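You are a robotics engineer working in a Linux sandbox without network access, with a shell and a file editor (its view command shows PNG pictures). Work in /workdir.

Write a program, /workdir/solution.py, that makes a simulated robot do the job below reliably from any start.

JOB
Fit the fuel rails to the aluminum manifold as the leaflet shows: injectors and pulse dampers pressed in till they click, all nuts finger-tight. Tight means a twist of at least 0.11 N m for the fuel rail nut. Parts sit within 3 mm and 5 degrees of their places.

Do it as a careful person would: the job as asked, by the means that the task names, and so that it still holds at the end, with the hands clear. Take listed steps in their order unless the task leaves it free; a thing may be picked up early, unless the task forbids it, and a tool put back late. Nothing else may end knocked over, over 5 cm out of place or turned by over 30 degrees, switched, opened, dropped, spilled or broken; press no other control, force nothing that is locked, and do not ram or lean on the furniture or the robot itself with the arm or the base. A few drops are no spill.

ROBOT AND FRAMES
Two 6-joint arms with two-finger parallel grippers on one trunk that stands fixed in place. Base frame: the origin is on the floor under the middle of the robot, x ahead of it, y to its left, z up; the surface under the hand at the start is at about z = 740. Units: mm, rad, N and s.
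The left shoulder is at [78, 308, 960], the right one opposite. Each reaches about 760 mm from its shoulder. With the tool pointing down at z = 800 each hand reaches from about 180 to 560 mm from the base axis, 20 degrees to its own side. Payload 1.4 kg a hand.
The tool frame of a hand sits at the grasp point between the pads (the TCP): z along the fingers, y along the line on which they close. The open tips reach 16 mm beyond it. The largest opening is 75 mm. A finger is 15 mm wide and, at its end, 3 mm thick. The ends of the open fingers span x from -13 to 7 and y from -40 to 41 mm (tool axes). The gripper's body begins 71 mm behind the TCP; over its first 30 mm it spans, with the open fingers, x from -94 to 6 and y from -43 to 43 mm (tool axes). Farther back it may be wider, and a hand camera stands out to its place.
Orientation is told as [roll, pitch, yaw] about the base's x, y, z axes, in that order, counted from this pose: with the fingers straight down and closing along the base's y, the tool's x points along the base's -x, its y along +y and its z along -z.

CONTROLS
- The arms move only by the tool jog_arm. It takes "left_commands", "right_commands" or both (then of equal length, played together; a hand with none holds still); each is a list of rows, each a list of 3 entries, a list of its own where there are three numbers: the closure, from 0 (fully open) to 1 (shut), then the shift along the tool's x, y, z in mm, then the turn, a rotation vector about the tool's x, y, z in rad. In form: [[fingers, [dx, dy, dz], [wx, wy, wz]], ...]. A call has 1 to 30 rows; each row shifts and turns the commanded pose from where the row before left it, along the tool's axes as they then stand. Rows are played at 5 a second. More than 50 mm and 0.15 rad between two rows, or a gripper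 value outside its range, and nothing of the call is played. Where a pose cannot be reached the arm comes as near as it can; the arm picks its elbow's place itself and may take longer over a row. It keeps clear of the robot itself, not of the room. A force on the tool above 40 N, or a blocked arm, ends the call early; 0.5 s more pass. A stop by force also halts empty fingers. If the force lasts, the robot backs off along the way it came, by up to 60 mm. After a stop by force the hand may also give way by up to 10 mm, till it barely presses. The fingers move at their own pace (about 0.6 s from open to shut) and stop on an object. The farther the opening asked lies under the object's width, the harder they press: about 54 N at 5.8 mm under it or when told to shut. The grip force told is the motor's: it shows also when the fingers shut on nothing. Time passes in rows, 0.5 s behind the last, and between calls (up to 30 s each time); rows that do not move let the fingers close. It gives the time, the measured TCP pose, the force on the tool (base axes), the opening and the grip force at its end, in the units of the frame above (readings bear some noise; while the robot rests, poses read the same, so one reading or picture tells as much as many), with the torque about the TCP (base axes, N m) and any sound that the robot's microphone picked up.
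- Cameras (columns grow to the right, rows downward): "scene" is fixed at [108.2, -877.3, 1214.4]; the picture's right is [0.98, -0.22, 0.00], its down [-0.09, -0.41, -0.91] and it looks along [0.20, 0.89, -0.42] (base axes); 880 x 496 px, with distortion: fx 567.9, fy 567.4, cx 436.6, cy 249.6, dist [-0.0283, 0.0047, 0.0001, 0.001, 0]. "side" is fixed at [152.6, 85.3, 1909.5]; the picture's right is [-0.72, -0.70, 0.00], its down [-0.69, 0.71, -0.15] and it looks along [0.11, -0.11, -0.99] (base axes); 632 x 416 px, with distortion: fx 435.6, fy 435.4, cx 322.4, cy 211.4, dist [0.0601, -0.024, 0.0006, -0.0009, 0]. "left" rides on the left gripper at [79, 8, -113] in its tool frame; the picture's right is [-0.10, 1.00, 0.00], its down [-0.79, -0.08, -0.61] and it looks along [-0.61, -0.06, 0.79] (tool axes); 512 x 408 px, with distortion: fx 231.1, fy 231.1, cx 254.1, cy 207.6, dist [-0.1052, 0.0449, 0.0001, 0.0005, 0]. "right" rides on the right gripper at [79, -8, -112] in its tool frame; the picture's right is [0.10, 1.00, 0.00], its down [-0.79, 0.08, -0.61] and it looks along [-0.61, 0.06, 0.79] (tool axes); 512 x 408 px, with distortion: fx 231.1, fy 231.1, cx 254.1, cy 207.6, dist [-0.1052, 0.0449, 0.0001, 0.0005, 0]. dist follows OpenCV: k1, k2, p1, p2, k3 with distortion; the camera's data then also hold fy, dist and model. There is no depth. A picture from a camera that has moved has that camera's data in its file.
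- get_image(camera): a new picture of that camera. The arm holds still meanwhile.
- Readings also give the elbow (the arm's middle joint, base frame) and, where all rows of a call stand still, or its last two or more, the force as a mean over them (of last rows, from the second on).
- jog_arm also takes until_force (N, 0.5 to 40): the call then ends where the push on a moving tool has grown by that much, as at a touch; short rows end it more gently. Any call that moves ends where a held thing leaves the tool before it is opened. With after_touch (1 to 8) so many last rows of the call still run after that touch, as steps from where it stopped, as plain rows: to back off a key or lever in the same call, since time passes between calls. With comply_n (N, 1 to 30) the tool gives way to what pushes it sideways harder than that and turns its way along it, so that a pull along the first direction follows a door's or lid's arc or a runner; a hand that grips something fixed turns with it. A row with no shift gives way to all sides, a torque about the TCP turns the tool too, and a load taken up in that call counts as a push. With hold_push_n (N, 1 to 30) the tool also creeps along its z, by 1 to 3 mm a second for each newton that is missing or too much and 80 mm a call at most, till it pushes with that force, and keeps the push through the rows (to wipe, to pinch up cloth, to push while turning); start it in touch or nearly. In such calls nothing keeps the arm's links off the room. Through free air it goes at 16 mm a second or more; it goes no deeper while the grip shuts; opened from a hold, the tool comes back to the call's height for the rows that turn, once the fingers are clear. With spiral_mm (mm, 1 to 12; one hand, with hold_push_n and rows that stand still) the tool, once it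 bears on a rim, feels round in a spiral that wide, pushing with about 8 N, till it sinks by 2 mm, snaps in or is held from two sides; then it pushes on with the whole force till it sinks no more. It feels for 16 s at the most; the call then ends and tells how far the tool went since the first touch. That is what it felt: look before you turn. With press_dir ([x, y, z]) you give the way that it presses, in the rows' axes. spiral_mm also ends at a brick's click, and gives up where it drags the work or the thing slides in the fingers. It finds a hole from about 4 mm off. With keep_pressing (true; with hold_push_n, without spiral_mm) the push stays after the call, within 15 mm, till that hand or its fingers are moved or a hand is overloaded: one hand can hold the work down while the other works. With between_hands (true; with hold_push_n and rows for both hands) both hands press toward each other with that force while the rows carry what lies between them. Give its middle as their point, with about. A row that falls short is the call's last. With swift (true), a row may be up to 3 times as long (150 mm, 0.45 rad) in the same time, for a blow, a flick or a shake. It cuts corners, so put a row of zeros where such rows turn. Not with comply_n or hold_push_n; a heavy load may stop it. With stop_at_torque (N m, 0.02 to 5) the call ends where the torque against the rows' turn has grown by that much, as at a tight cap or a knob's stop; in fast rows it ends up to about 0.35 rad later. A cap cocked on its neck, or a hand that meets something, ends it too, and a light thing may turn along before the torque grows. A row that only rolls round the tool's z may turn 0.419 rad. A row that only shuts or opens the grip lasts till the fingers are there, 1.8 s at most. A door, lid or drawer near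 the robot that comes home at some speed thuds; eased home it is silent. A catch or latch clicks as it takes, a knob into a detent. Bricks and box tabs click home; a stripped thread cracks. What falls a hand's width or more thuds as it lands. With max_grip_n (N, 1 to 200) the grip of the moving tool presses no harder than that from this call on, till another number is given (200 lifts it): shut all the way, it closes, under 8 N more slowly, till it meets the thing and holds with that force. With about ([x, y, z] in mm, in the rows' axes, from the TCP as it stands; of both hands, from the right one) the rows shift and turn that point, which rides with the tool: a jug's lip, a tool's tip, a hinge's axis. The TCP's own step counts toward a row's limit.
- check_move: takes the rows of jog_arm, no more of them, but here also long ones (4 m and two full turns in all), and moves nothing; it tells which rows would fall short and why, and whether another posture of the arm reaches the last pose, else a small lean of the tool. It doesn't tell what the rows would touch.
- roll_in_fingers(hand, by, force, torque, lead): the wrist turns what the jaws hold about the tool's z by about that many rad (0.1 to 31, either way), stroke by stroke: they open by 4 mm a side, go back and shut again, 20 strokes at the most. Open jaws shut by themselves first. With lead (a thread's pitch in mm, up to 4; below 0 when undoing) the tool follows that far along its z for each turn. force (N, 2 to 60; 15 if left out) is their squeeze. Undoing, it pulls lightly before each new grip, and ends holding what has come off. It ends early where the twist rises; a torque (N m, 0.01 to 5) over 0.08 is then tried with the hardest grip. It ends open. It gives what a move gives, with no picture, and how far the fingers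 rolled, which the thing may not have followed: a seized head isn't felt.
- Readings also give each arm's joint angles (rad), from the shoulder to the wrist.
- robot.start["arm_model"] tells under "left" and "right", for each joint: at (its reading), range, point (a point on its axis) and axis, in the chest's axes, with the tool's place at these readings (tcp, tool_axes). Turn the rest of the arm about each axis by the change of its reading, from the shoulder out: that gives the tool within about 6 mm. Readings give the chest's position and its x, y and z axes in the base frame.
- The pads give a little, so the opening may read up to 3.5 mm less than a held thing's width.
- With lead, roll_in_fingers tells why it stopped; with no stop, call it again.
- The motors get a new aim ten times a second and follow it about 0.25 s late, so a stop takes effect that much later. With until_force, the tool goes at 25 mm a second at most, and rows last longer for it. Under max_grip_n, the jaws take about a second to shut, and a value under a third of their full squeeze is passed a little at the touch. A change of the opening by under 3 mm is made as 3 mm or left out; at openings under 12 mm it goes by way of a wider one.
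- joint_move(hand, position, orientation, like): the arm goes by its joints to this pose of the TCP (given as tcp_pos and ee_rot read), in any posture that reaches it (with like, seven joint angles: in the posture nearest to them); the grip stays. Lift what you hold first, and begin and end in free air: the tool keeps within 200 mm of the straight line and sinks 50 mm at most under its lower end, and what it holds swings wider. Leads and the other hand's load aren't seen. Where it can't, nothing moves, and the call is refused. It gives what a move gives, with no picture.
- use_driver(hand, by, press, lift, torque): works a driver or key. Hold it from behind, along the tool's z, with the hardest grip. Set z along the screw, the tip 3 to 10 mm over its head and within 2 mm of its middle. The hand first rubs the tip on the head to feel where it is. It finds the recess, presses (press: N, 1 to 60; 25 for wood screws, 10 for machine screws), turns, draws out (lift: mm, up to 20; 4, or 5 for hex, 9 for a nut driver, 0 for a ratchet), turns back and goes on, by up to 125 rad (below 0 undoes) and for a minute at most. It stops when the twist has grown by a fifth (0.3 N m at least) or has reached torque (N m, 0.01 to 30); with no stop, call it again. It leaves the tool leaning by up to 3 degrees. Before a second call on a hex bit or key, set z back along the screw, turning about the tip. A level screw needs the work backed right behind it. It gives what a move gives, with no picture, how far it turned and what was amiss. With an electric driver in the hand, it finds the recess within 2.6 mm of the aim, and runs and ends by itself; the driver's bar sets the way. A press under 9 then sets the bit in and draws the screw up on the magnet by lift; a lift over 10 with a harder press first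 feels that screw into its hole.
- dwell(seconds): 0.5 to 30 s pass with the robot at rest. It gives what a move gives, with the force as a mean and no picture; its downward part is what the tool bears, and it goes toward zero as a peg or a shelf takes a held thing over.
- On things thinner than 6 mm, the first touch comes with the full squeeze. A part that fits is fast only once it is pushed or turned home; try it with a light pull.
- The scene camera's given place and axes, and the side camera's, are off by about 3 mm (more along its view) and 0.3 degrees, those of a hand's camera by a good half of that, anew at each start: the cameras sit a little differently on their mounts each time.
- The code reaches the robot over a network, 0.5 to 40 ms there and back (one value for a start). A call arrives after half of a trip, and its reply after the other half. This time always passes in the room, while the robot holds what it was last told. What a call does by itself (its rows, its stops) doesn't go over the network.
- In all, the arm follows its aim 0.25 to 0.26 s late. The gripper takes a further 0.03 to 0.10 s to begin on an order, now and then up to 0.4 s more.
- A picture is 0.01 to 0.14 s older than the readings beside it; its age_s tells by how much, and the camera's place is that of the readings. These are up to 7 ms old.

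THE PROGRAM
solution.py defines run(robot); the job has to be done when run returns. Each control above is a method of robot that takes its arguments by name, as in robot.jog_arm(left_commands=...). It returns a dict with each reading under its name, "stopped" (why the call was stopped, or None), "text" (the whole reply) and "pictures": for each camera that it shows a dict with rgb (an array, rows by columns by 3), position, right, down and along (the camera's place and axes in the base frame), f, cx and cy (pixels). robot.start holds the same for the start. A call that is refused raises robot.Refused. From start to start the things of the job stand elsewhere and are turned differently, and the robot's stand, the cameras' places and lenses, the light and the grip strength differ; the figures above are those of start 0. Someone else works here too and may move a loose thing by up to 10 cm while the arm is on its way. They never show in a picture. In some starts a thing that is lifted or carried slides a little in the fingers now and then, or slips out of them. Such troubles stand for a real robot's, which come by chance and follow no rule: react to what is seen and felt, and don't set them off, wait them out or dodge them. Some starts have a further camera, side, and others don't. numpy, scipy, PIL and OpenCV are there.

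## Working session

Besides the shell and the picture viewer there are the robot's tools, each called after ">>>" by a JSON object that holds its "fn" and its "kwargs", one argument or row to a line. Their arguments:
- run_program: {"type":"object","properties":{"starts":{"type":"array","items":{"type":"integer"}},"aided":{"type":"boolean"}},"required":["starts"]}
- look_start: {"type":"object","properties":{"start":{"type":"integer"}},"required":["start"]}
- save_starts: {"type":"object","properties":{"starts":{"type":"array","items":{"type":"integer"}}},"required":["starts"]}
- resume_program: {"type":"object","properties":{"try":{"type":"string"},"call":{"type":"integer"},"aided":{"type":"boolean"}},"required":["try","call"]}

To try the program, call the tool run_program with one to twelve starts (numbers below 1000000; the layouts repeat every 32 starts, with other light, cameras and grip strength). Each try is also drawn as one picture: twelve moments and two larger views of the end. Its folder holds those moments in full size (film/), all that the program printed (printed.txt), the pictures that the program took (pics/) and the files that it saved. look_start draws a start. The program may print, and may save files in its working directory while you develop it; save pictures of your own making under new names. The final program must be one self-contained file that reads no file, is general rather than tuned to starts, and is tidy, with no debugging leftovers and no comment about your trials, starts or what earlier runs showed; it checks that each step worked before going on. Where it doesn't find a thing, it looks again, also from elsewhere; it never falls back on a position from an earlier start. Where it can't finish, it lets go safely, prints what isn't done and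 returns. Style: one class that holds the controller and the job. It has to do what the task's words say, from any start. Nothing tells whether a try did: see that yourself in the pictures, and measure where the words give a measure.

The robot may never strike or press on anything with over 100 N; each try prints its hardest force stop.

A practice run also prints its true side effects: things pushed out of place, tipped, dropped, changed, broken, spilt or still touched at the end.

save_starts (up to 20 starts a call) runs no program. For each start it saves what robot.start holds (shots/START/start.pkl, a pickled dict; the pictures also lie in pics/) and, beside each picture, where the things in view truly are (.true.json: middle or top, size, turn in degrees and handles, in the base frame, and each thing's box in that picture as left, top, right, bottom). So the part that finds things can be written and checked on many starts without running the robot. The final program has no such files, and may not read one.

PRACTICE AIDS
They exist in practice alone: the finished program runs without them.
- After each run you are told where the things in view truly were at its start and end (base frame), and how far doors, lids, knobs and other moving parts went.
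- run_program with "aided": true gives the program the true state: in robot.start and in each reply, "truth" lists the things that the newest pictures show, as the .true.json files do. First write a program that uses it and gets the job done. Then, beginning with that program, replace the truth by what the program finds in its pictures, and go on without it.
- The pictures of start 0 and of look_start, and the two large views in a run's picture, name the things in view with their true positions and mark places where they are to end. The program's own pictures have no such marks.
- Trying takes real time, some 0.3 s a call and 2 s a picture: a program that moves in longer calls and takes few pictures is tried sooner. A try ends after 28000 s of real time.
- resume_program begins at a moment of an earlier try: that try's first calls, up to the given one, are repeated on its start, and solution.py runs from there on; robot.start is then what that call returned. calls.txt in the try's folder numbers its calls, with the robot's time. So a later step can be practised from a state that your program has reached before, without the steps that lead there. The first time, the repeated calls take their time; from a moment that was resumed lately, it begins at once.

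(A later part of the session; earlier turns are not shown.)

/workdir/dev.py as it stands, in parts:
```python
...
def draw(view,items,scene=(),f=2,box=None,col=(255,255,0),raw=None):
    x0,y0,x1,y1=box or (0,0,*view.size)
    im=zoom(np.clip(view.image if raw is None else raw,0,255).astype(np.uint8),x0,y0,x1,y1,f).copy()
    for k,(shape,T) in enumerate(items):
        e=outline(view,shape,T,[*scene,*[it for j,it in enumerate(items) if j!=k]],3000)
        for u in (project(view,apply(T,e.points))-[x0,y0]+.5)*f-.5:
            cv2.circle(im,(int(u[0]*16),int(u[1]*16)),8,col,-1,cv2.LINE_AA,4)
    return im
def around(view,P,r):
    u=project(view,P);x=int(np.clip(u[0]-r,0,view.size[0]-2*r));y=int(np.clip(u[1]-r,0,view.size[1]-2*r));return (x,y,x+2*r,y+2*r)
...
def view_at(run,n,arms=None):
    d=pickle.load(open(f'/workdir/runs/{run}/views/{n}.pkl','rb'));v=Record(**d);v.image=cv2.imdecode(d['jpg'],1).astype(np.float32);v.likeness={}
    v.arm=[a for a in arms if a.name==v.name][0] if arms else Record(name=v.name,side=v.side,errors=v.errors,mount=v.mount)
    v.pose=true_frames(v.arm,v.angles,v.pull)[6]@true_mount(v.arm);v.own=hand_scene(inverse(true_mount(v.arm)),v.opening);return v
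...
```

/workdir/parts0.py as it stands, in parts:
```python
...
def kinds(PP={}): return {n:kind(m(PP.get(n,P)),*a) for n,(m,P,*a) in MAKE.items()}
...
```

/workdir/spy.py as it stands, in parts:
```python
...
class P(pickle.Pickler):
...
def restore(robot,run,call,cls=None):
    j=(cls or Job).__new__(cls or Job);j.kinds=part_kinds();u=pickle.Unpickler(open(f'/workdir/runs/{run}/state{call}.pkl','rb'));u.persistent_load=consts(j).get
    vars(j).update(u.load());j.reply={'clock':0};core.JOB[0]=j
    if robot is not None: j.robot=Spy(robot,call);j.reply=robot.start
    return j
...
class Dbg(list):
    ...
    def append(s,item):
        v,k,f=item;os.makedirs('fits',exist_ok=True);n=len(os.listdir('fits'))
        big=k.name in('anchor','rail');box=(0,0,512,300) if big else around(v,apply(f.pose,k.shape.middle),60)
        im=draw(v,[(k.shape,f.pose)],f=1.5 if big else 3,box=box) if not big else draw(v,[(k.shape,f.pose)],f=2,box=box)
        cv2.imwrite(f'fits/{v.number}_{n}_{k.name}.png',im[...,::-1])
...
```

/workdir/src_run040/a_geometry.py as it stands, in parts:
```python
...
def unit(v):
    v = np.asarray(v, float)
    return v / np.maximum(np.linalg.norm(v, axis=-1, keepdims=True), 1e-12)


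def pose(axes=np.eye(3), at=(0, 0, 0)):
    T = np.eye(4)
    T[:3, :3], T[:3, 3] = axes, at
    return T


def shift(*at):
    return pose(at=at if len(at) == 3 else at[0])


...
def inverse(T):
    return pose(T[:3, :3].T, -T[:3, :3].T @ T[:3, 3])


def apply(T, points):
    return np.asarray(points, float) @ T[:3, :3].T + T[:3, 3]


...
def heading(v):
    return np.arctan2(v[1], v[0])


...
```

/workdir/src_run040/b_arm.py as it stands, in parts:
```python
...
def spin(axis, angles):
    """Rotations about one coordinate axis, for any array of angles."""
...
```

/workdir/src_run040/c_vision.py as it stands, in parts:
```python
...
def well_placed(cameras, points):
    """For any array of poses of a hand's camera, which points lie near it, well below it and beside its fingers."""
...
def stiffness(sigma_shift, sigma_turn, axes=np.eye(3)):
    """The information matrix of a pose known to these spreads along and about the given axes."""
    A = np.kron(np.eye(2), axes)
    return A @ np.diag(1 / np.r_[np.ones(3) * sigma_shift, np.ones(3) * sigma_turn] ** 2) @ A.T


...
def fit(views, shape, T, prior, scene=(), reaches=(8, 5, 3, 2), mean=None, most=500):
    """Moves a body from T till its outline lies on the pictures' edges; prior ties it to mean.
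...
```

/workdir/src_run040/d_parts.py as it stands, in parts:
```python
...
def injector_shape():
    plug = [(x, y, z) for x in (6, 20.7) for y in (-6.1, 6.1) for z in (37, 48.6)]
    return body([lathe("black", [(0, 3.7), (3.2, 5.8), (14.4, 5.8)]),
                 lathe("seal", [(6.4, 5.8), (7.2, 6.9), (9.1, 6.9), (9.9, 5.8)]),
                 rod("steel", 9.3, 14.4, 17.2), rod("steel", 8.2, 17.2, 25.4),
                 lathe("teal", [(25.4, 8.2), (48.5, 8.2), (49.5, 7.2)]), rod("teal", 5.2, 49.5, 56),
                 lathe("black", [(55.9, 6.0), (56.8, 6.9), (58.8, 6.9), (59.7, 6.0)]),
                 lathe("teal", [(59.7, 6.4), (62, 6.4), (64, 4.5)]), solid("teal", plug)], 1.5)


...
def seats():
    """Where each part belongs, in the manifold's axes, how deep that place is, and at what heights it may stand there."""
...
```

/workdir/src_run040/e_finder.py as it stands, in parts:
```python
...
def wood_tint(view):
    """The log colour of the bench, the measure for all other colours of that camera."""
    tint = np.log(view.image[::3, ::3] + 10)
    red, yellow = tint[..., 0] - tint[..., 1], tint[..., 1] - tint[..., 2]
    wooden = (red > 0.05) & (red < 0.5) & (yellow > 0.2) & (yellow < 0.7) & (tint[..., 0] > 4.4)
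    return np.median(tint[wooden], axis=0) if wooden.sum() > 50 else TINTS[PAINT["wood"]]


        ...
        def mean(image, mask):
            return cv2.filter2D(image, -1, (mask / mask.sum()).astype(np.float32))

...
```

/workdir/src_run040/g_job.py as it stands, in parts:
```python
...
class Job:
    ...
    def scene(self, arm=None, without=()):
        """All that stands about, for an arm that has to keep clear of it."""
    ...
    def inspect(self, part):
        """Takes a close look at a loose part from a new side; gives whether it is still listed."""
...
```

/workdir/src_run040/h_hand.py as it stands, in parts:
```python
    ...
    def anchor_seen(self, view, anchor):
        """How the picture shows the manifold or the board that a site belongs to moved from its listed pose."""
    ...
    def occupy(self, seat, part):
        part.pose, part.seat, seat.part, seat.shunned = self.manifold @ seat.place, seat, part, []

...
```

```bash
cd /workdir; for s in $(seq 44 55); do echo "== $s $(grep -c MISHAP runs/040_start$s/out.txt) $(grep -c Traceback runs/040_start$s/out.txt) $(tail -1 runs/040_start$s/out.txt) $(grep CHECKPOINT runs/040_start$s/out.txt | awk '{printf "%s ", $1}')"; grep "Not done" runs/040_start$s/out.txt; done; grep -h -A14 -m1 Traceback runs/040_start4[5689]/out.txt | cut -c1-170 | head -70
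```

```text
== 44 3 1 2701 #1257 END 4859 s real 142 s cpu 196 917 1046 1162 
== 45 1 1 1317 #703 END 1376 s real 137 s cpu 192 1090 
== 46 4 1 1070 #598 END 1085 s real 81 s cpu 183 
== 47 0 0 2556 #1238 END 4382 s real 139 s cpu 191 966 1114 1226 2479 2552 
== 48 6 1 1448 #747 END 1554 s real 162 s cpu 214 
== 49 1 1 1009 #554 END 1045 s real 112 s cpu 197 
== 50 18 0 1525 #845 END 1437 s real 128 s cpu 191 
Not done (no part is within reach): 1 x injector, 4 x spacer, 2 x rail, 4 x nut, 2 x damper
== 51 0 0 2655 #1331 END 4505 s real 123 s cpu 181 970 1138 1218 2583 2652 
== 52 2 1 1066 #604 END 1083 s real 87 s cpu 208 
== 53 18 0 2498 #1263 END 2082 s real 212 s cpu 196 
Not done (no part is within reach): 1 x injector, 4 x spacer, 2 x rail, 4 x nut, 2 x damper
== 54 1 1  971 #522 END 997 s real 90 s cpu 201 
== 55 1 1  995 #530 END 1040 s real 120 s cpu 197 
Traceback (most recent call last):
  File "solution.py", line 2708, in run
    j.run()
    ~~~~~^^
  File "solution.py", line 2617, in run
    if not self.attempt(self.assemble):
           ~~~~~~~~~~~~^^^^^^^^^^^^^^^
  File "solution.py", line 1568, in attempt
    step(*arguments)
    ~~~~^^^^^^^^^^^^
  File "solution.py", line 2613, in assemble
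    HOOK[0](self, name)
    ~~~~~~~^^^^^^^^^^^^
  File "solution.py", line 2690, in checkpoint
    p=P(f);p.ids={id(o):n for n,o in consts(j).items()};p.dump({k:v for k,v in vars(j).items() if k not in('robot','kinds','reply')})
--
Traceback (most recent call last):
  File "solution.py", line 2708, in run
    j.run()
    ~~~~~^^
  File "solution.py", line 2617, in run
    if not self.attempt(self.assemble):
           ~~~~~~~~~~~~^^^^^^^^^^^^^^^
  File "solution.py", line 1568, in attempt
    step(*arguments)
    ~~~~^^^^^^^^^^^^
  File "solution.py", line 2613, in assemble
    HOOK[0](self, name)
    ~~~~~~~^^^^^^^^^^^^
  File "solution.py", line 2690, in checkpoint
    p=P(f);p.ids={id(o):n for n,o in consts(j).items()};p.dump({k:v for k,v in vars(j).items() if k not in('robot','kinds','reply')})
--
Traceback (most recent call last):
  File "solution.py", line 2708, in run
    j.run()
    ~~~~~^^
  File "solution.py", line 2617, in run
    if not self.attempt(self.assemble):
           ~~~~~~~~~~~~^^^^^^^^^^^^^^^
  File "solution.py", line 1568, in attempt
    step(*arguments)
    ~~~~^^^^^^^^^^^^
  File "solution.py", line 2613, in assemble
    HOOK[0](self, name)
    ~~~~~~~^^^^^^^^^^^^
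  File "solution.py", line 2690, in checkpoint
    p=P(f);p.ids={id(o):n for n,o in consts(j).items()};p.dump({k:v for k,v in vars(j).items() if k not in('robot','kinds','reply')})
--
Traceback (most recent call last):
  File "solution.py", line 2708, in run
    j.run()
    ~~~~~^^
  File "solution.py", line 2617, in run
    if not self.attempt(self.assemble):
           ~~~~~~~~~~~~^^^^^^^^^^^^^^^
  File "solution.py", line 1568, in attempt
    step(*arguments)
    ~~~~^^^^^^^^^^^^
  File "solution.py", line 2613, in assemble
    HOOK[0](self, name)
    ~~~~~~~^^^^^^^^^^^^
  File "solution.py", line 2690, in checkpoint
    p=P(f);p.ids={id(o):n for n,o in consts(j).items()};p.dump({k:v for k,v in vars(j).items() if k not in('robot','kinds','reply')})
```

```bash
cd /workdir; for s in 44 45 46 48 49 52 54 55; do echo "== $s"; grep "MISHAP\|>>.*\(thud\|left the\|force\)" runs/040_start$s/out.txt | cut -c1-170; done; for s in 50 53; do echo "== $s";  grep "MISHAP\|thud" runs/040_start$s/out.txt | cut -c1-170 | head -9; done; cat seg.sh
```

```text
== 44
1645 #828 MISHAP deliver the part doesn't go into its place
1707 #861 MISHAP deliver the part doesn't go into its place
1769 #893 MISHAP deliver the part doesn't go into its place
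== 45
1176 #618 MISHAP finish the spacer isn't in its place
== 46
 253 #116 MISHAP fetch the part isn't where it was
 610 #316 MISHAP fetch the part isn't where it was
 618 #318 MISHAP fetch the part isn't where it was
 995 #549 MISHAP deliver the part doesn't go into its place
== 48
 306 #150 jog_arm stopped in row 4 (left hand): the held thing left the tool; the commanded pose is now the measured one >> stopped in row 4 (left hand): the held thing l
 308 #151 MISHAP deliver the part has left the fingers
 621 #321 MISHAP fetch out of reach
 832 #434 MISHAP deliver the place for the part isn't where it was
 954 #487 MISHAP deliver the place for the part isn't where it was
1071 #540 MISHAP deliver the place for the part isn't where it was
1328 #678 MISHAP fetch out of reach
== 49
 478 #249 jog_arm stopped in row 1 (left hand): the held thing left the tool; the commanded pose is now the measured one >> stopped in row 1 (left hand): the held thing l
 479 #250 MISHAP deliver the part has left the fingers
== 52
 387 #199 MISHAP deliver the part doesn't go into its place
 942 #531 jog_arm stopped in row 5 (left hand): the force on the tool passed its limit at 40 N (the readings are from after the stop); the commanded pose is now the measu
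 944 #532 MISHAP deliver stopped in row 5 (left hand): the force on the tool passed its limit at 40 N (the readings are from after the stop); the commanded pose is now th
== 54
 867 #464 MISHAP fetch the fingers didn't meet the part as they should
== 55
 220 #101 MISHAP fetch the fingers didn't meet the part as they should
== 50
 209 #96 jog_arm stopped in row 8 (left hand): the held thing left the tool; the commanded pose is now the measured one >> heard: thud / stopped in row 8 (left hand): the
 214 #97 MISHAP deliver the part has left the fingers
 379 #192 jog_arm stopped in row 8 (left hand): the held thing left the tool; the commanded pose is now the measured one >> heard: thud / stopped in row 8 (left hand): th
 383 #193 MISHAP deliver the part has left the fingers
 415 #209 MISHAP fetch the part isn't where it was
 432 #217 MISHAP fetch the fingers don't get round the part
 458 #232 MISHAP deliver the part has left the fingers
 523 #269 MISHAP fetch the part isn't where it was
 901 #510 MISHAP deliver the part doesn't go into its place
== 53
 654 #349 MISHAP finish the part doesn't click
 662 #353 MISHAP finish the injector isn't in its place
 688 #360 MISHAP fetch the part isn't where it was
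 753 #391 MISHAP deliver the part has left the fingers
 938 #486 MISHAP finish the part doesn't click
 944 #490 MISHAP finish the injector isn't in its place
1024 #519 MISHAP fetch the fingers don't get round the part
1455 #741 MISHAP fetch no part is within reach
1662 #849 MISHAP fetch no part is within reach
#!/bin/sh
# seg.sh RUN START from to [width]
awk -v a=$3 -v b=$4 '{s=$0; sub(/^ *[0-9]+ #/,"",s); n=s+0} /^ *[0-9]+ #/ && n>=a && n<=b' runs/$1_start$2/out.txt | grep -v "None >> stops so far: [0-9]*$" | sed 's/  */ /g' | cut -c1-${5:-170}; echo
```

```bash
cd /workdir; for s in 45 52 49; do echo "== $s"; grep "seated inj\|PRESS\|   yaw\|   press\|shut 2\|DONE inj" runs/040_start$s/out.txt | cut -c1-130 | grep -v "press [0-9.]* .*XX" | awk '/seated/{p=1} p' | grep -v "   press 8\|   press 16" ; done | head -120
```

```text
== 45
 382 #171    seated injector [0.58 1.   0.99] [ 0.04  0.06  2.13 -0.44 -0.35  7.45]
 382 #171 PRESS r@[470 -27] t0 l24 w28.9
 406 #185    shut 29.1 28.9 18 [ 0.47 -0.69 -0.72]
 406 #185    yaw 7.7
 408 #186    yaw 0.0
 408 #186    yaw 0.0
 412 #189    press 24.0 -5.5 [-3.24 -3.34 -7.54 -0.69  0.84  0.01] [-2.8 -0.2 24.7]
 416 #192 DONE injector
 439 #203    shut 29.1 29.8 12 [-1.17  1.26 -0.56]
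 478 #223    shut 28.8 28.9 18 [ 0.11 -1.51 -0.53]
 500 #236    seated injector [0.53 1.   1.  ] [-0.01  0.02  2.09  0.02  0.08 -8.59]
 500 #236 PRESS r@[470  63] t0 l33 w28.9
 513 #242    shut 29.1 28.9 18 [-0.43 -1.04  0.5 ]
 513 #242    yaw -8.5
 515 #243    yaw 0.1
 515 #243    yaw 0.1
 519 #246    press 24.0 -6.0 [-4.55 -2.53 -8.14 -0.52  1.09  0.5 ] [-3.6 -2.6 24. ]
 523 #249 DONE injector
 545 #256    shut 29.1 29.8 9 [-0.35  0.03  0.1 ]
 589 #274    shut 29.4 29.8 12 [-0.37 -0.64 -1.67]
 656 #312    seated injector [0.52 1.   0.97] [-0.09 -0.21  2.17 -0.29  0.38  9.44]
 656 #312 PRESS l@[469 153] t0 l24 w28.9
 668 #319    shut 28.6 28.9 12 [-0.83 -0.73 -1.15]
 668 #319    yaw 9.4
 669 #320    yaw -0.1
 669 #320    yaw -0.1
 676 #325 DONE injector
 688 #330    shut 29.1 29.8 12 [-1.05  0.61  0.31]
 729 #352    shut 29.1 29.8 12 [-2.33 -1.09 -0.09]
 791 #389    seated injector [0.53 1.   0.98] [-0.04 -0.01  2.13 -0.19  0.06  1.23]
 791 #389 PRESS r@[338 -28] t0 l24 w28.9
 807 #397    shut 28.8 28.9 15 [-2.57 -0.31  0.79]
 807 #397    yaw 1.2
 808 #398    yaw 0.2
 808 #398    yaw 0.2
 815 #403 DONE injector
 834 #413    shut 29.1 29.8 12 [-0.64  0.21  0.88]
 865 #431    shut 29.1 29.8 12 [ 0.05  0.35 -2.32]
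 931 #468    seated injector [0.56 1.   0.97] [ 0.09  0.17  2.01 -0.46 -0.26  1.4 ]
 931 #468 PRESS l@[338  62] t0 l12 w28.9
 945 #477    shut 28.8 28.9 18 [-0.14 -1.98 -0.73]
 945 #477    yaw 1.1
 946 #478    yaw 0.3
 946 #478    yaw 0.3
 950 #481    press 24.0 -3.4 [ 1.15  0.92 -5.2   0.57 -0.21 -0.07] [ 0.6 -0.2 20.5]
 954 #484 DONE injector
1007 #509    shut 29.1 29.8 12 [-0.26  1.14 -2.03]
1071 #544    seated injector [0.78 1.   1.  ] [ 0.01 -0.01  2.21  0.02  0.01  8.07]
1071 #544 PRESS l@[337 152] t0 l0 w28.9
1081 #550    shut 29.1 28.9 18 [-0.08 -0.67 -1.15]
1081 #550    yaw 7.8
1082 #551    yaw 0.2
1082 #551    yaw 0.2
1086 #554    press 24.0 -2.1 [-1.09  0.83 -4.07  0.41  0.19 -0.11] [ 1.  -0.8 19.9]
1090 #557 DONE injector
== 52
 300 #138    seated injector [0.43 1.   0.95] [ 0.14  0.32  2.08  0.2  -0.26  3.09]
 300 #138 PRESS r@[ 467 -188] t0 l24 w28.9
 315 #148    shut 28.8 28.9 18 [-1.02  0.66  0.3 ]
 315 #148    yaw 2.9
 316 #149    yaw 0.3
 316 #149    yaw 0.3
 320 #152    press 24.0 -4.3 [-4.25 -3.24 -6.01 -0.17  0.79 -0.3 ] [ 0.3 -0.7 22.5]
 324 #155 DONE injector
 342 #165    shut 29.4 29.8 12 [ 0.14 -0.99 -0.5 ]
 436 #227    shut 28.6 28.9 18 [-0.42  0.78 -1.71]
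 471 #249    seated injector [0.5  1.   0.96] [ 0.08  0.09  1.96 -0.31 -0.12  3.08]
 471 #249 PRESS l@[467 -98] t0 l45 w28.9
 483 #255    shut 29.1 28.9 18 [-0.75 -0.76 -0.86]
 483 #255    yaw 3.0
 484 #256    yaw 0.2
 484 #256    yaw 0.2
 488 #259    press 24.0 -5.0 [-4.18  2.3  -7.66  0.5   0.99 -0.15] [-4.1  4.6 25.4]
 492 #262 DONE injector
 506 #268    shut 29.4 29.8 12 [0.86 0.51 0.28]
 572 #307    seated injector [0.48 1.   0.97] [ 0.01  0.07  2.03 -0.35 -0.53  0.76]
 572 #307 PRESS l@[467  -8] t0 l40 w28.9
 589 #318    shut 28.6 28.9 18 [2.19 3.87 2.14]
 589 #318    yaw 0.7
 590 #319    yaw 0.2
 590 #319    yaw 0.2
 594 #322    press 24.0 -5.1 [-4.25  1.37 -6.96  0.36  0.7  -0.43] [-1.8  1.8 23.9]
 598 #325 DONE injector
 619 #336    shut 29.1 29.8 12 [-1.11  1.49 -0.3 ]
 669 #363    shut 28.8 28.9 18 [-3.3  -0.42 -0.38]
 694 #379    seated injector [0.43 1.   0.99] [ 0.04  0.16  2.19  1.25 -0.09  4.64]
 694 #379 PRESS r@[ 335 -188] t0 l24 w28.9
 705 #386    shut 29.1 28.9 18 [ 0.66 -0.26  1.6 ]
 705 #386    yaw 4.9
 706 #387    yaw 0.2
 706 #387    yaw 0.2
 713 #392 DONE injector
 731 #400    shut 29.4 29.8 12 [ 0.28  0.61 -1.41]
 752 #414    shut 29.4 29.8 12 [ 0.3   1.08 -1.23]
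 887 #500    seated injector [0.61 1.   1.  ] [-0.04 -0.21  2.47  0.35 -0.17  1.63]
 887 #500 PRESS r@[335 -98] t0 l12 w28.9
 899 #506    shut 28.8 28.9 18 [-0.17 -0.47  0.92]
 899 #506    yaw 1.7
 900 #507    yaw 0.4
 900 #507    yaw 0.4
 904 #510    press 24.0 -1.8 [ 0.69  0.06 -4.04 -0.5  -0.39  0.38] [ 1.   0.5 19.6]
 908 #513 DONE injector
 976 #547    shut 29.1 29.8 12 [ 0.33 -1.92 -0.64]
1038 #587    seated injector [0.5  1.   0.94] [ 0.03 -0.1   2.02 -0.34 -0.19  4.42]
1038 #587 PRESS r@[335  -8] t0 l0 w28.9
1057 #597    shut 28.8 28.9 18 [ 1.11  0.54 -0.77]
1057 #597    yaw 4.5
1058 #598    yaw -0.0
1058 #598    yaw -0.0
1062 #601    press 24.0 -1.9 [-0.85 -1.78 -6.82 -0.84  0.14 -0.01] [-2.  -1.5 18.9]
1066 #604 DONE injector
== 49
 336 #166    seated injector [0.49 1.   0.99] [-0.01 -0.14  2.38 -0.17 -0.85  0.7 ]
 336 #166 PRESS r@[466 -91] t0 l24 w28.9
 347 #172    shut 29.0 28.9 18 [ 0.19  0.   -0.13]
 347 #172    yaw 1.1
 348 #173    yaw 0.3
 348 #173    yaw 0.3
 352 #176    press 24.0 -2.8 [-3.52 -0.96 -5.38 -0.62  0.56  0.25] [-2.6 -0.9 23.7]
```

```bash
cd /workdir; ls runs/040_start45 | head -20; cat > t43.py <<'EOF'
"yaw estimator against the final truth"
from spy import *
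import glob,multiprocessing as mp
TR={45:[-94,-85,-92,-93,-87,-93],46:[-89,-92,-91,-92,-87,-93],49:[-86,-92,-91,-86,-93,-93],52:[-91,-93,-90,-95,-86,-93],54:[-93,-92,-92,-91,-94,-86],55:[-92,-92,-92,-92,-91,-92],51:[-88,-87,-91,-91,-91,-86],48:[-68,-93,-92,-92,-90,-87]}
def fit_inj(j,view,seat,move,scene):
    kind=j.kinds['injector'];place=move@j.manifold@seat.place
    prior=stiffness([.8,.8,1.5],[.04,.04,.31])
    f=max((fit([view],kind.shape,place@spin(2,y),prior,scene,(5,4,3,2,2),most=400) for y in np.linspace(-.6,.6,7)),key=lambda f:f.score)
    return f,np.degrees(heading((inverse(place)@f.pose)[:3,0])),place
def one(s):
    run=f'040_start{s}';call=min(int(re.findall(r'state(\d+)',p)[0]) for p in glob.glob(f'runs/{run}/state*.pkl'))
    j=restore(None,run,call);core.log=lambda *a:0;j.parts=[];k=0;out=[];ims=[];kind=j.kinds['injector']
    for l in open(f'runs/{run}/out.txt'):
        if 'DONE injector' in l:
            j.occupy(j.seats['injector'][k],Record(kind=kind));j.parts.append(j.seats['injector'][k].part);k+=1
        if 'seated injector' in l and k<6:
            n=int(re.findall(r'#(\d+)',l)[0]);v=view_at(run,n,j.arms);v.wood=wood_tint(v);move=j.anchor_seen(v,j.seats['injector'][k])
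            out.append(f'{s} #{n} seat {k} est {l.split()[-1].strip("]")} final {TR[s][k]+90}')
            for q in range(k):
                seat=j.seats['injector'][q];P=apply(j.manifold@seat.place,(6,0,45));d=v.pose[:3,3]-P
                if np.linalg.norm(d)<230 and well_placed(v.pose,P[None]).all():
                    f,y,place=fit_inj(j,v,seat,move,j.scene(without=[seat.part]))
                    out.append(f'      other {q} way {unit(d)} d {np.linalg.norm(d):.0f} score {f.score:.2f} est {y:.1f} true {TR[s][q]+90} err {y-TR[s][q]-90:.1f}')
                    ims.append(draw(v,[(kind.shape,f.pose)],f=5,box=around(v,P,32)))
    return '\n'.join(out),ims
if __name__=='__main__':
    I=[]
    for r,ims in mp.Pool(2).imap(one,[45,52,49,54]): print(r,flush=True);I+=ims
    I=(I+[0*I[0]]*15)[:15];cv2.imwrite('v/a.png',np.vstack([np.hstack(I[k:k+5]) for k in (0,5,10)])[...,::-1])
EOF
timeout 200 python3 t43.py
```

```text
calls.txt
film
film.png
fits
out.txt
pics
printed.txt
solution.py
state557.pkl
state703.pkl
state90.pkl
views
45 #171 seat 0 est 7.45 final -4
45 #236 seat 1 est -8.59 final 5
45 #312 seat 2 est 9.44 final -2
45 #389 seat 3 est 1.23 final -3
      other 0 way [-0.61  0.26  0.75] d 222 score 0.72 est -4.8 true -4 err -0.8
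45 #468 seat 4 est  final 3
      other 1 way [-0.57  0.31  0.76] d 230 score 0.70 est 3.6 true 5 err -1.4
45 #544 seat 5 est 8.07 final -3
      other 2 way [-0.61  0.03  0.79] d 223 score 0.76 est -2.6 true -2 err -0.6
52 #138 seat 0 est 3.09 final -1
52 #249 seat 1 est 3.08 final -3
      other 0 way [-0.    0.74  0.68] d 220 score 0.63 est 2.4 true -1 err 3.4
52 #307 seat 2 est 0.76 final 0
52 #379 seat 3 est 4.64 final -5
      other 1 way [-0.61 -0.23  0.76] d 217 score 0.75 est -5.4 true -3 err -2.4
52 #500 seat 4 est 1.63 final 4
      other 1 way [-0.57 -0.27  0.77] d 227 score 0.68 est -3.6 true -3 err -0.6
52 #587 seat 5 est 4.42 final -3
49 #166 seat 0 est  final 4
49 #224 seat 1 est 5.44 final -2
49 #312 seat 2 est 5.79 final -1
49 #385 seat 3 est -6.82 final 4
49 #467 seat 4 est 4.02 final -3
49 #542 seat 5 est 8.02 final -3
54 #160 seat 0 est 6.18 final -3
54 #223 seat 1 est 4.36 final -2
54 #276 seat 2 est 6.32 final -2
54 #347 seat 3 est 0.09 final -1
54 #422 seat 4 est 6.89 final -4
      other 1 way [-0.58  0.28  0.77] d 225 score 0.71 est -2.6 true -2 err -0.6
54 #509 seat 5 est -1.91 final 4
      other 2 way [-0.58  0.29  0.77] d 228 score 0.70 est -2.2 true -2 err -0.2
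```

View /workdir/v/a.png

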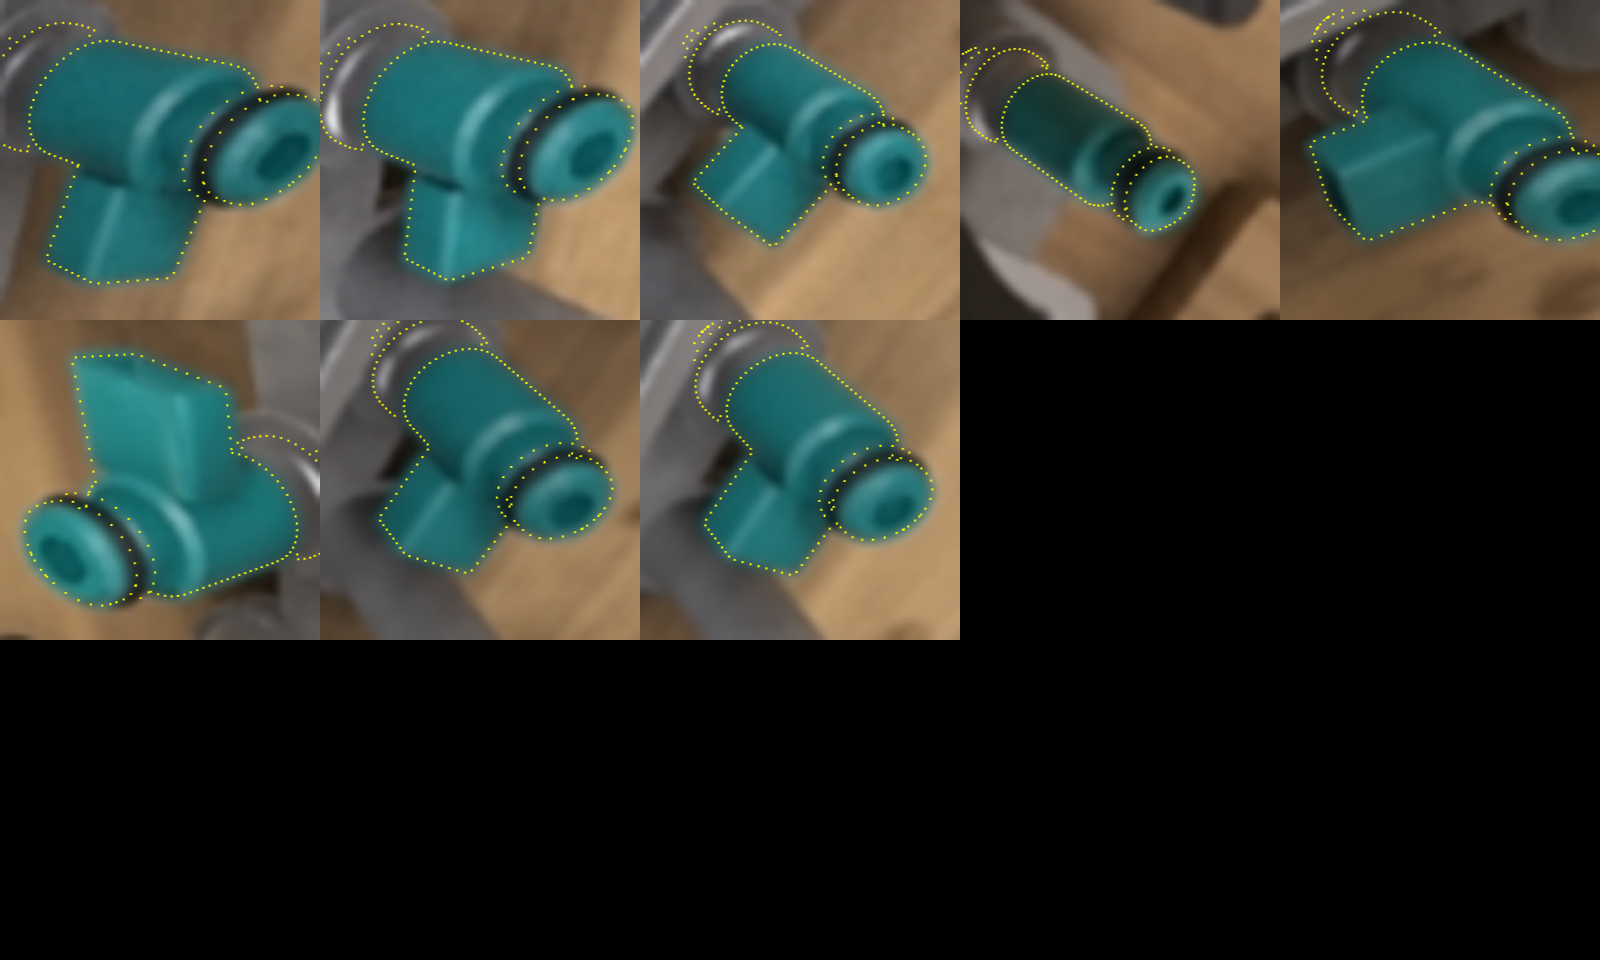

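```bash
cd /workdir; ./seg.sh 040 48 138 175 150 | grep -v settle; echo ======53; ./seg.sh 040 53 325 400 140 | grep -v settle
```

```text
 296 #141 peck 1 -0.43 [-0.6 0. 0. ] [-0.14 1.77 -4.04] [ 1.5 -1.5 2.4]
 298 #142 deeper [ 1.01 1.83 -4.37] [-3.3 1.9 2. ]
 305 #148 peck 2 -0.43 [-1.03 -1.08 0. ] [ 1.45 0.18 -1.79] [-5.5 4.3 1.4]
 306 #149 deeper [ 0.23 -1.45 -4.66] [0. 0.6 2.5]
 306 #150 jog_arm stopped in row 4 (left hand): the held thing left the tool; the commanded pose is now the measured one >> stopped in row 4 (left han
 308 #151 MISHAP deliver the part has left the fingers
 319 #156 anchor 0.81 500 [ 0.12 -0.81 0.24 0.12 -0.04 0.02]
 319 #156 seated injector [0.48 1. 0.91] [-0.13 -0.03 2.14 -0.45 -0.26 36.99]
 319 #156 PRESS r@[565 -86] t0 l24 w28.9
 331 #159 anchor 0.79 517 [-0.98 -1.12 0.48 -0.12 0.12 -0.04]
 340 #167 shut 29.4 28.9 18 [-2.04 -0.32 1.17]
 340 #167 yaw 37.4
 344 #168 yaw 0.2
 344 #168 yaw 0.2
 345 #169 press 8.0 0.6 [-0.26 -2.12 -2.08 -0.03 0.24 -0.23] [2.9 1.4 7.6]
 347 #170 press 16.0 -2.0 [-1.59 -0.73 -4.66 -0.11 0.51 -0.02] [-3.4 -1.9 15.2]
 347 #171 jog_arm None >> heard: snap
 348 #171 press 24.0 -6.7 [-3.96 -2.28 -9.29 -0.42 1.13 0.1 ] [-1.5 -0.1 24.9]
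 352 #174 DONE injector
 352 #174 PLAN injector [16.69 16.96] l@[530 391] t91 l6 w29.8 | l@[392 519] t91 l6 w29.8 | l@[392 519] t91 l51 w29.8 | l@rack[427 265] t0 l40 w29.8 |

======53
 618 #325 peck 2 -0.77 [-2.31 -1.47 0. ] [-1.33 -0.96 -5.33] [ 0. -0.7 2.5]
 620 #326 deeper [ 0.18 1.61 -8.59] [-0.1 -0.6 1.2]
 620 #326 IN injector 2 [-1.62 0.06 -8.59]
 620 #327 down [ 0.03 1.88 3.56 -0.22 -0.44 -0.01] [-0.1 -0.5 2.2]
 626 #331 anchor 0.89 272 [ 0.55 -0.14 0.79 0.1 -0.05 -0.01]
 626 #331 seated injector [0.53 1. 0.97] [-0.11 -0.21 2.35 -0.45 0.41 1.99]
 626 #331 PRESS r@[335 -37] t0 l24 w28.9
 636 #334 anchor 0.69 610 [-0.45 0.02 -0.16 -0.08 0.02 0.06]
 646 #342 shut 28.9 28.9 15 [ 0.17 -1.1 0.07]
 646 #342 yaw 1.9
 647 #343 yaw 0.5
 647 #343 yaw 0.5
 648 #344 press 8.0 1.5 [-0.25 -0.91 -0.71 -0.14 0.14 -0.18] [0.1 0.4 4.9]
 649 #345 press 16.0 0.0 [-2.11 -0.18 -2.12 -0.19 0.25 0.09] [-1.4 -1.7 14.4]
 649 #346 jog_arm None >> right hand out of reach, approached as far as the arm can: row 1 (row 1: the arm would meet the robot's body; shor
 654 #349 pull 18.335864387653146
 654 #349 MISHAP finish the part doesn't click
 662 #353 anchor 0.84 456 [-1.27 -0.34 0.29 -0.01 0.18 0.04]
 662 #353 seated injector [0.03 1. 0. ] [-0.1 0.01 2. -0.05 -0.79 -5.58]
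 662 #353 MISHAP finish the injector isn't in its place
 670 #356 sweep left 3 2 1
 670 #356 PLAN injector [16.81 8.85] r@[325 -78] t66 l16 w16.6 | r@rack[328 314] t0 l57 w16.6 | l@rack[328 314] t0 l12 w16.4 | l@seat[335 -3
 688 #360 confirm injector 0.08 [0.11] [-0.94 -0.54 0.06]
 688 #360 MISHAP fetch the part isn't where it was
 688 #360 PLAN injector [16.81 11.62] l@[325 -60] t66 l16 w16.4 | l@rack[444 376] t0 l57 w16.4 | l@rack[444 376] t0 l12 w16.4 | l@seat[335 -
 717 #365 confirm injector 0.41 [0.43] [ 1.58 0.89 -0.08]
 724 #371 shut 15.7 16.4 18 [-0.67 0.09 0.17]
 726 #373 grasp 7 0.39 123 [1.17 0.25 1.7 ] [-1.93 -7.11 -0.97]
 726 #373 PLAN inf 
 734 #381 PLAN injector [16.81 14.99] l@[328 -62] t74 l23 w16.4 | l@rack[444 376] t0 l57 w16.4 | l@rack[444 376] t0 l12 w16.4 | l@seat[335 -
 742 #383 confirm injector 0.42 [0.43] [0.74 2.1 0.25]
 747 #387 shut 16.0 16.4 18 [-0.65 -0.73 0.77]
 748 #389 grasp 7 0.52 126 [0.31 0.14 1.55] [-1.02 -4.93 -0.11]
 748 #389 PLAN 7.2 l@rack[386 376] t0 l62 w16.0 | l@rack[386 376] t0 l12 w16.4 | l@seat[335 -37] t0 l12 w16.4
 748 #390 jog_arm stopped in row 12 (left hand): the held thing left the tool; the commanded pose is now the measured one >> stopped in row 
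 753 #391 MISHAP deliver the part has left the fingers
 756 #393 sweep left 8 7 5
 759 #395 sweep left 3 3 1
 770 #398 sweep left 46 33 31
 773 #400 sweep left 15 13 4
```

```bash
cd /workdir; cat > t44.py <<'EOF'
"seated views with the initial yaw implied by the final truth"
from t43 import *
def load(s):
    run=f'040_start{s}';call=min(int(re.findall(r'state(\d+)',p)[0]) for p in glob.glob(f'runs/{run}/state*.pkl'))
    j=restore(None,run,call);core.log=lambda *a:0;j.parts=[];k=0;G=[];kind=j.kinds['injector'];g=None
    for l in open(f'runs/{run}/out.txt'):
        if 'DONE injector' in l:
            j.occupy(j.seats['injector'][k],Record(kind=kind));j.parts.append(j.seats['injector'][k].part);k+=1
            if g: G.append(g)
            g=None
        if 'seated injector' in l and k<6:
            n=int(re.findall(r'#(\d+)',l)[0]);v=view_at(run,n,j.arms);v.wood=wood_tint(v);move=j.anchor_seen(v,j.seats['injector'][k])
            est=float(l.replace(']',' ').split()[-1]);place=move@j.manifold@j.seats['injector'][k].place
            g=Record(s=s,k=k,view=v,est=est,true=est+TR[s][k]+90,place=place,scene=j.scene())
    return [g for g in G if abs(g.est)<15]
if __name__=='__main__':
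    G=sum(mp.Pool(2).map(load,[45,52,49,54,55,46]),[]);pickle.dump(G,open('yaw.pkl','wb'));I=[];sh=injector_shape()
    for g in G[:12]:
        T=g.place@shift(0,0,2)@spin(2,np.radians(g.true));P=apply(T,(8,0,45))
        print(g.s,g.k,g.est,round(g.true,1),unit(apply(inverse(T),g.view.pose[:3,3])-[8,0,45]))
        I.append(draw(g.view,[(sh,T)],f=6,box=around(g.view,P,30)))
    cv2.imwrite('v/a.png',np.vstack([np.hstack(I[k:k+4]) for k in (0,4,8)])[...,::-1])
EOF
timeout 200 python3 t44.py
```

```text
45 0 7.45 3.5 [-0.42  0.02  0.91]
45 1 -8.59 -3.6 [0.35 0.01 0.94]
45 2 9.44 7.4 [-0.42  0.06  0.91]
45 3 1.23 -1.8 [-0.34 -0.02  0.94]
45 4 1.4 4.4 [-0.39  0.04  0.92]
45 5 8.07 5.1 [-0.05 -0.01  1.  ]
52 0 3.09 2.1 [-0.2  -0.01  0.98]
52 1 3.08 0.1 [-0.45  0.01  0.89]
52 2 0.76 0.8 [-0.42  0.01  0.91]
52 3 4.64 -0.4 [-0.25  0.01  0.97]
52 4 1.63 5.6 [ 0.32 -0.03  0.95]
52 5 4.42 1.4 [-0.43  0.05  0.9 ]
```

View /workdir/v/a.png

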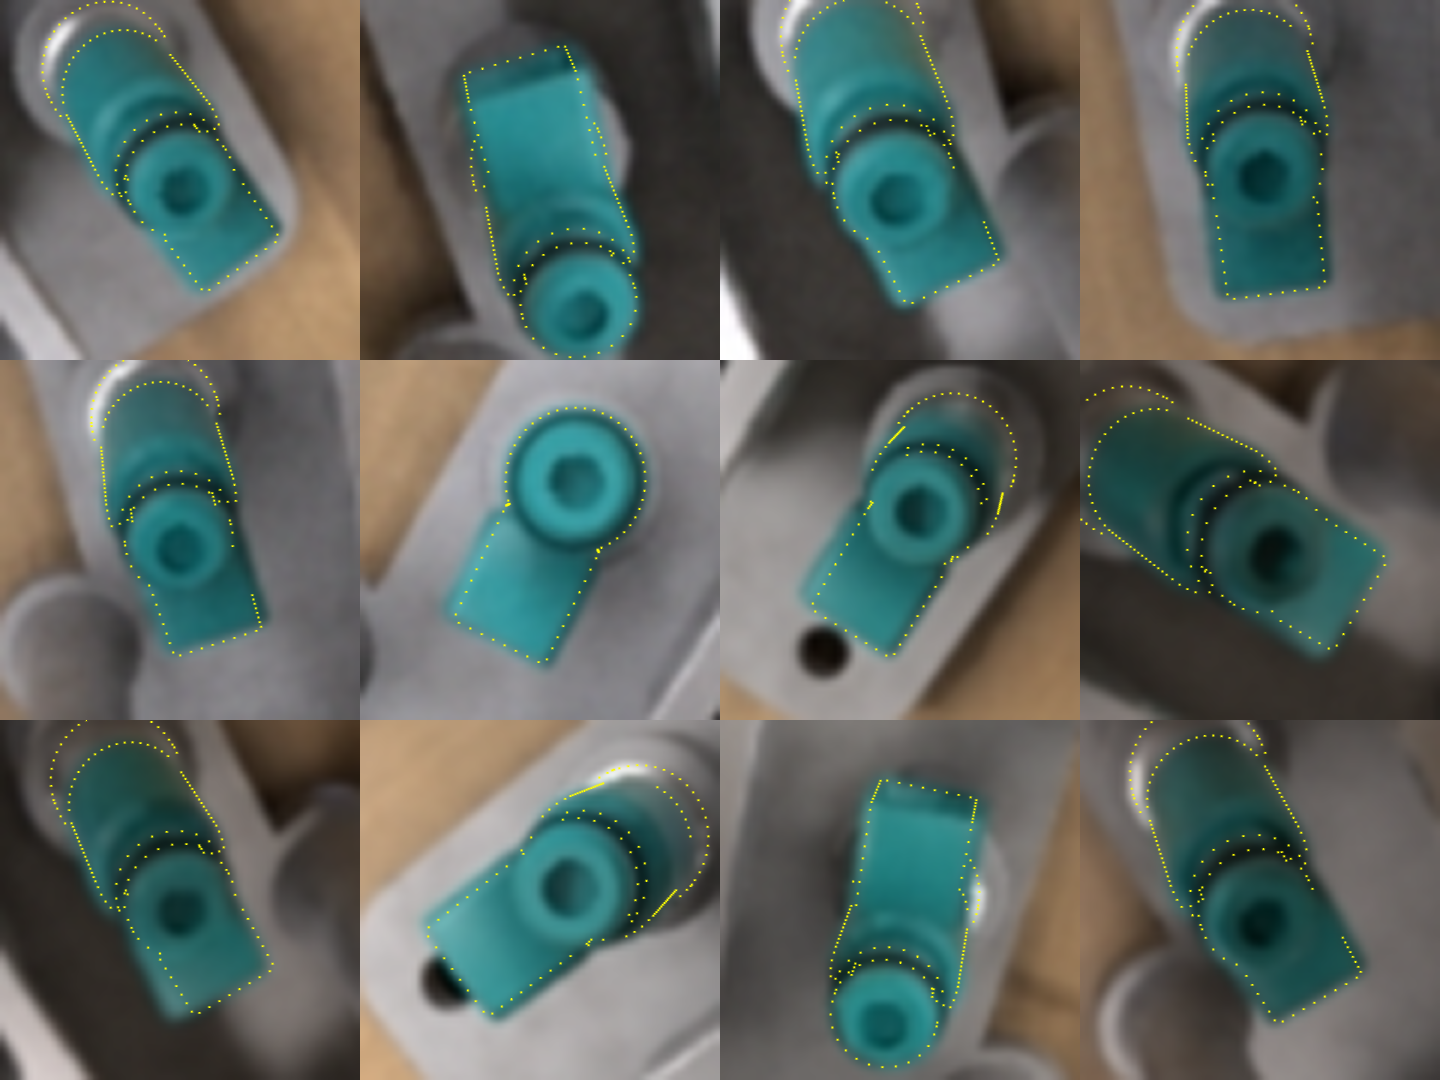

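```bash
cd /workdir; cat > t45.py <<'EOF'
from t43 import *
import inspect
G=pickle.load(open('yaw.pkl','rb'));SRC=inspect.getsource(core.injector_shape)
def make(w,x=20.7,z0=37,z1=48.6):
    g=dict(vars(core));exec(SRC.replace('(6, 20.7)',f'(3, {x})').replace('(-6.1, 6.1)',f'(-{w}, {w})').replace('(37, 48.6)',f'({z0}, {z1})'),g);return g['injector_shape']()
def ev(a):
    sh=make(*a);E=[];S=[]
    for g in G:
        f=max((fit([g.view],sh,g.place@shift(0,0,2)@spin(2,y),stiffness([.8,.8,1.5],[.04,.04,.31]),g.scene,(5,4,3,2,2),most=400) for y in (-.2,0,.2)),key=lambda f:f.score)
        E.append(np.degrees(heading((inverse(g.place)@f.pose)[:3,0]))-g.true);S.append(f.score)
    E=np.array(E);return f'{a} score {np.mean(S):.3f} mean {E.mean():.2f} sd {E.std():.2f} max {abs(E).max():.1f}'
if __name__=='__main__':
    for r in mp.Pool(2).imap(ev,[(6.1,),(6.8,),(7.1,),(7.4,),(7.7,),(7.1,20.2),(7.1,21.2),(7.1,20.7,37,48)]): print(r,flush=True)
EOF
timeout 250 python3 t45.py; grep -n "28.9\|29.8\|ACROSS_PLUG" src/*.py
```

```text
(6.1,) score 0.522 mean 1.22 sd 2.67 max 5.1
(6.8,) score 0.563 mean -0.14 sd 1.30 max 3.0
(7.1,) score 0.583 mean -0.78 sd 1.21 max 3.5
(7.4,) score 0.585 mean -1.12 sd 1.43 max 5.0
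(7.7,) score 0.556 mean -1.64 sd 1.91 max 5.9
(7.1, 20.2) score 0.578 mean -0.89 sd 1.34 max 4.1
(7.1, 21.2) score 0.570 mean -0.74 sd 1.13 max 3.7
(7.1, 20.7, 37, 48) score 0.583 mean -0.90 sd 1.27 max 3.6
src/d_parts.py:195:ACROSS_PLUG = 28.9
src/h_hand.py:529:        sites = [site(part.pose), site(place, anchor=seat, shunned=seat.shunned, width=ACROSS_PLUG * (kind.name == "injector"))]
```

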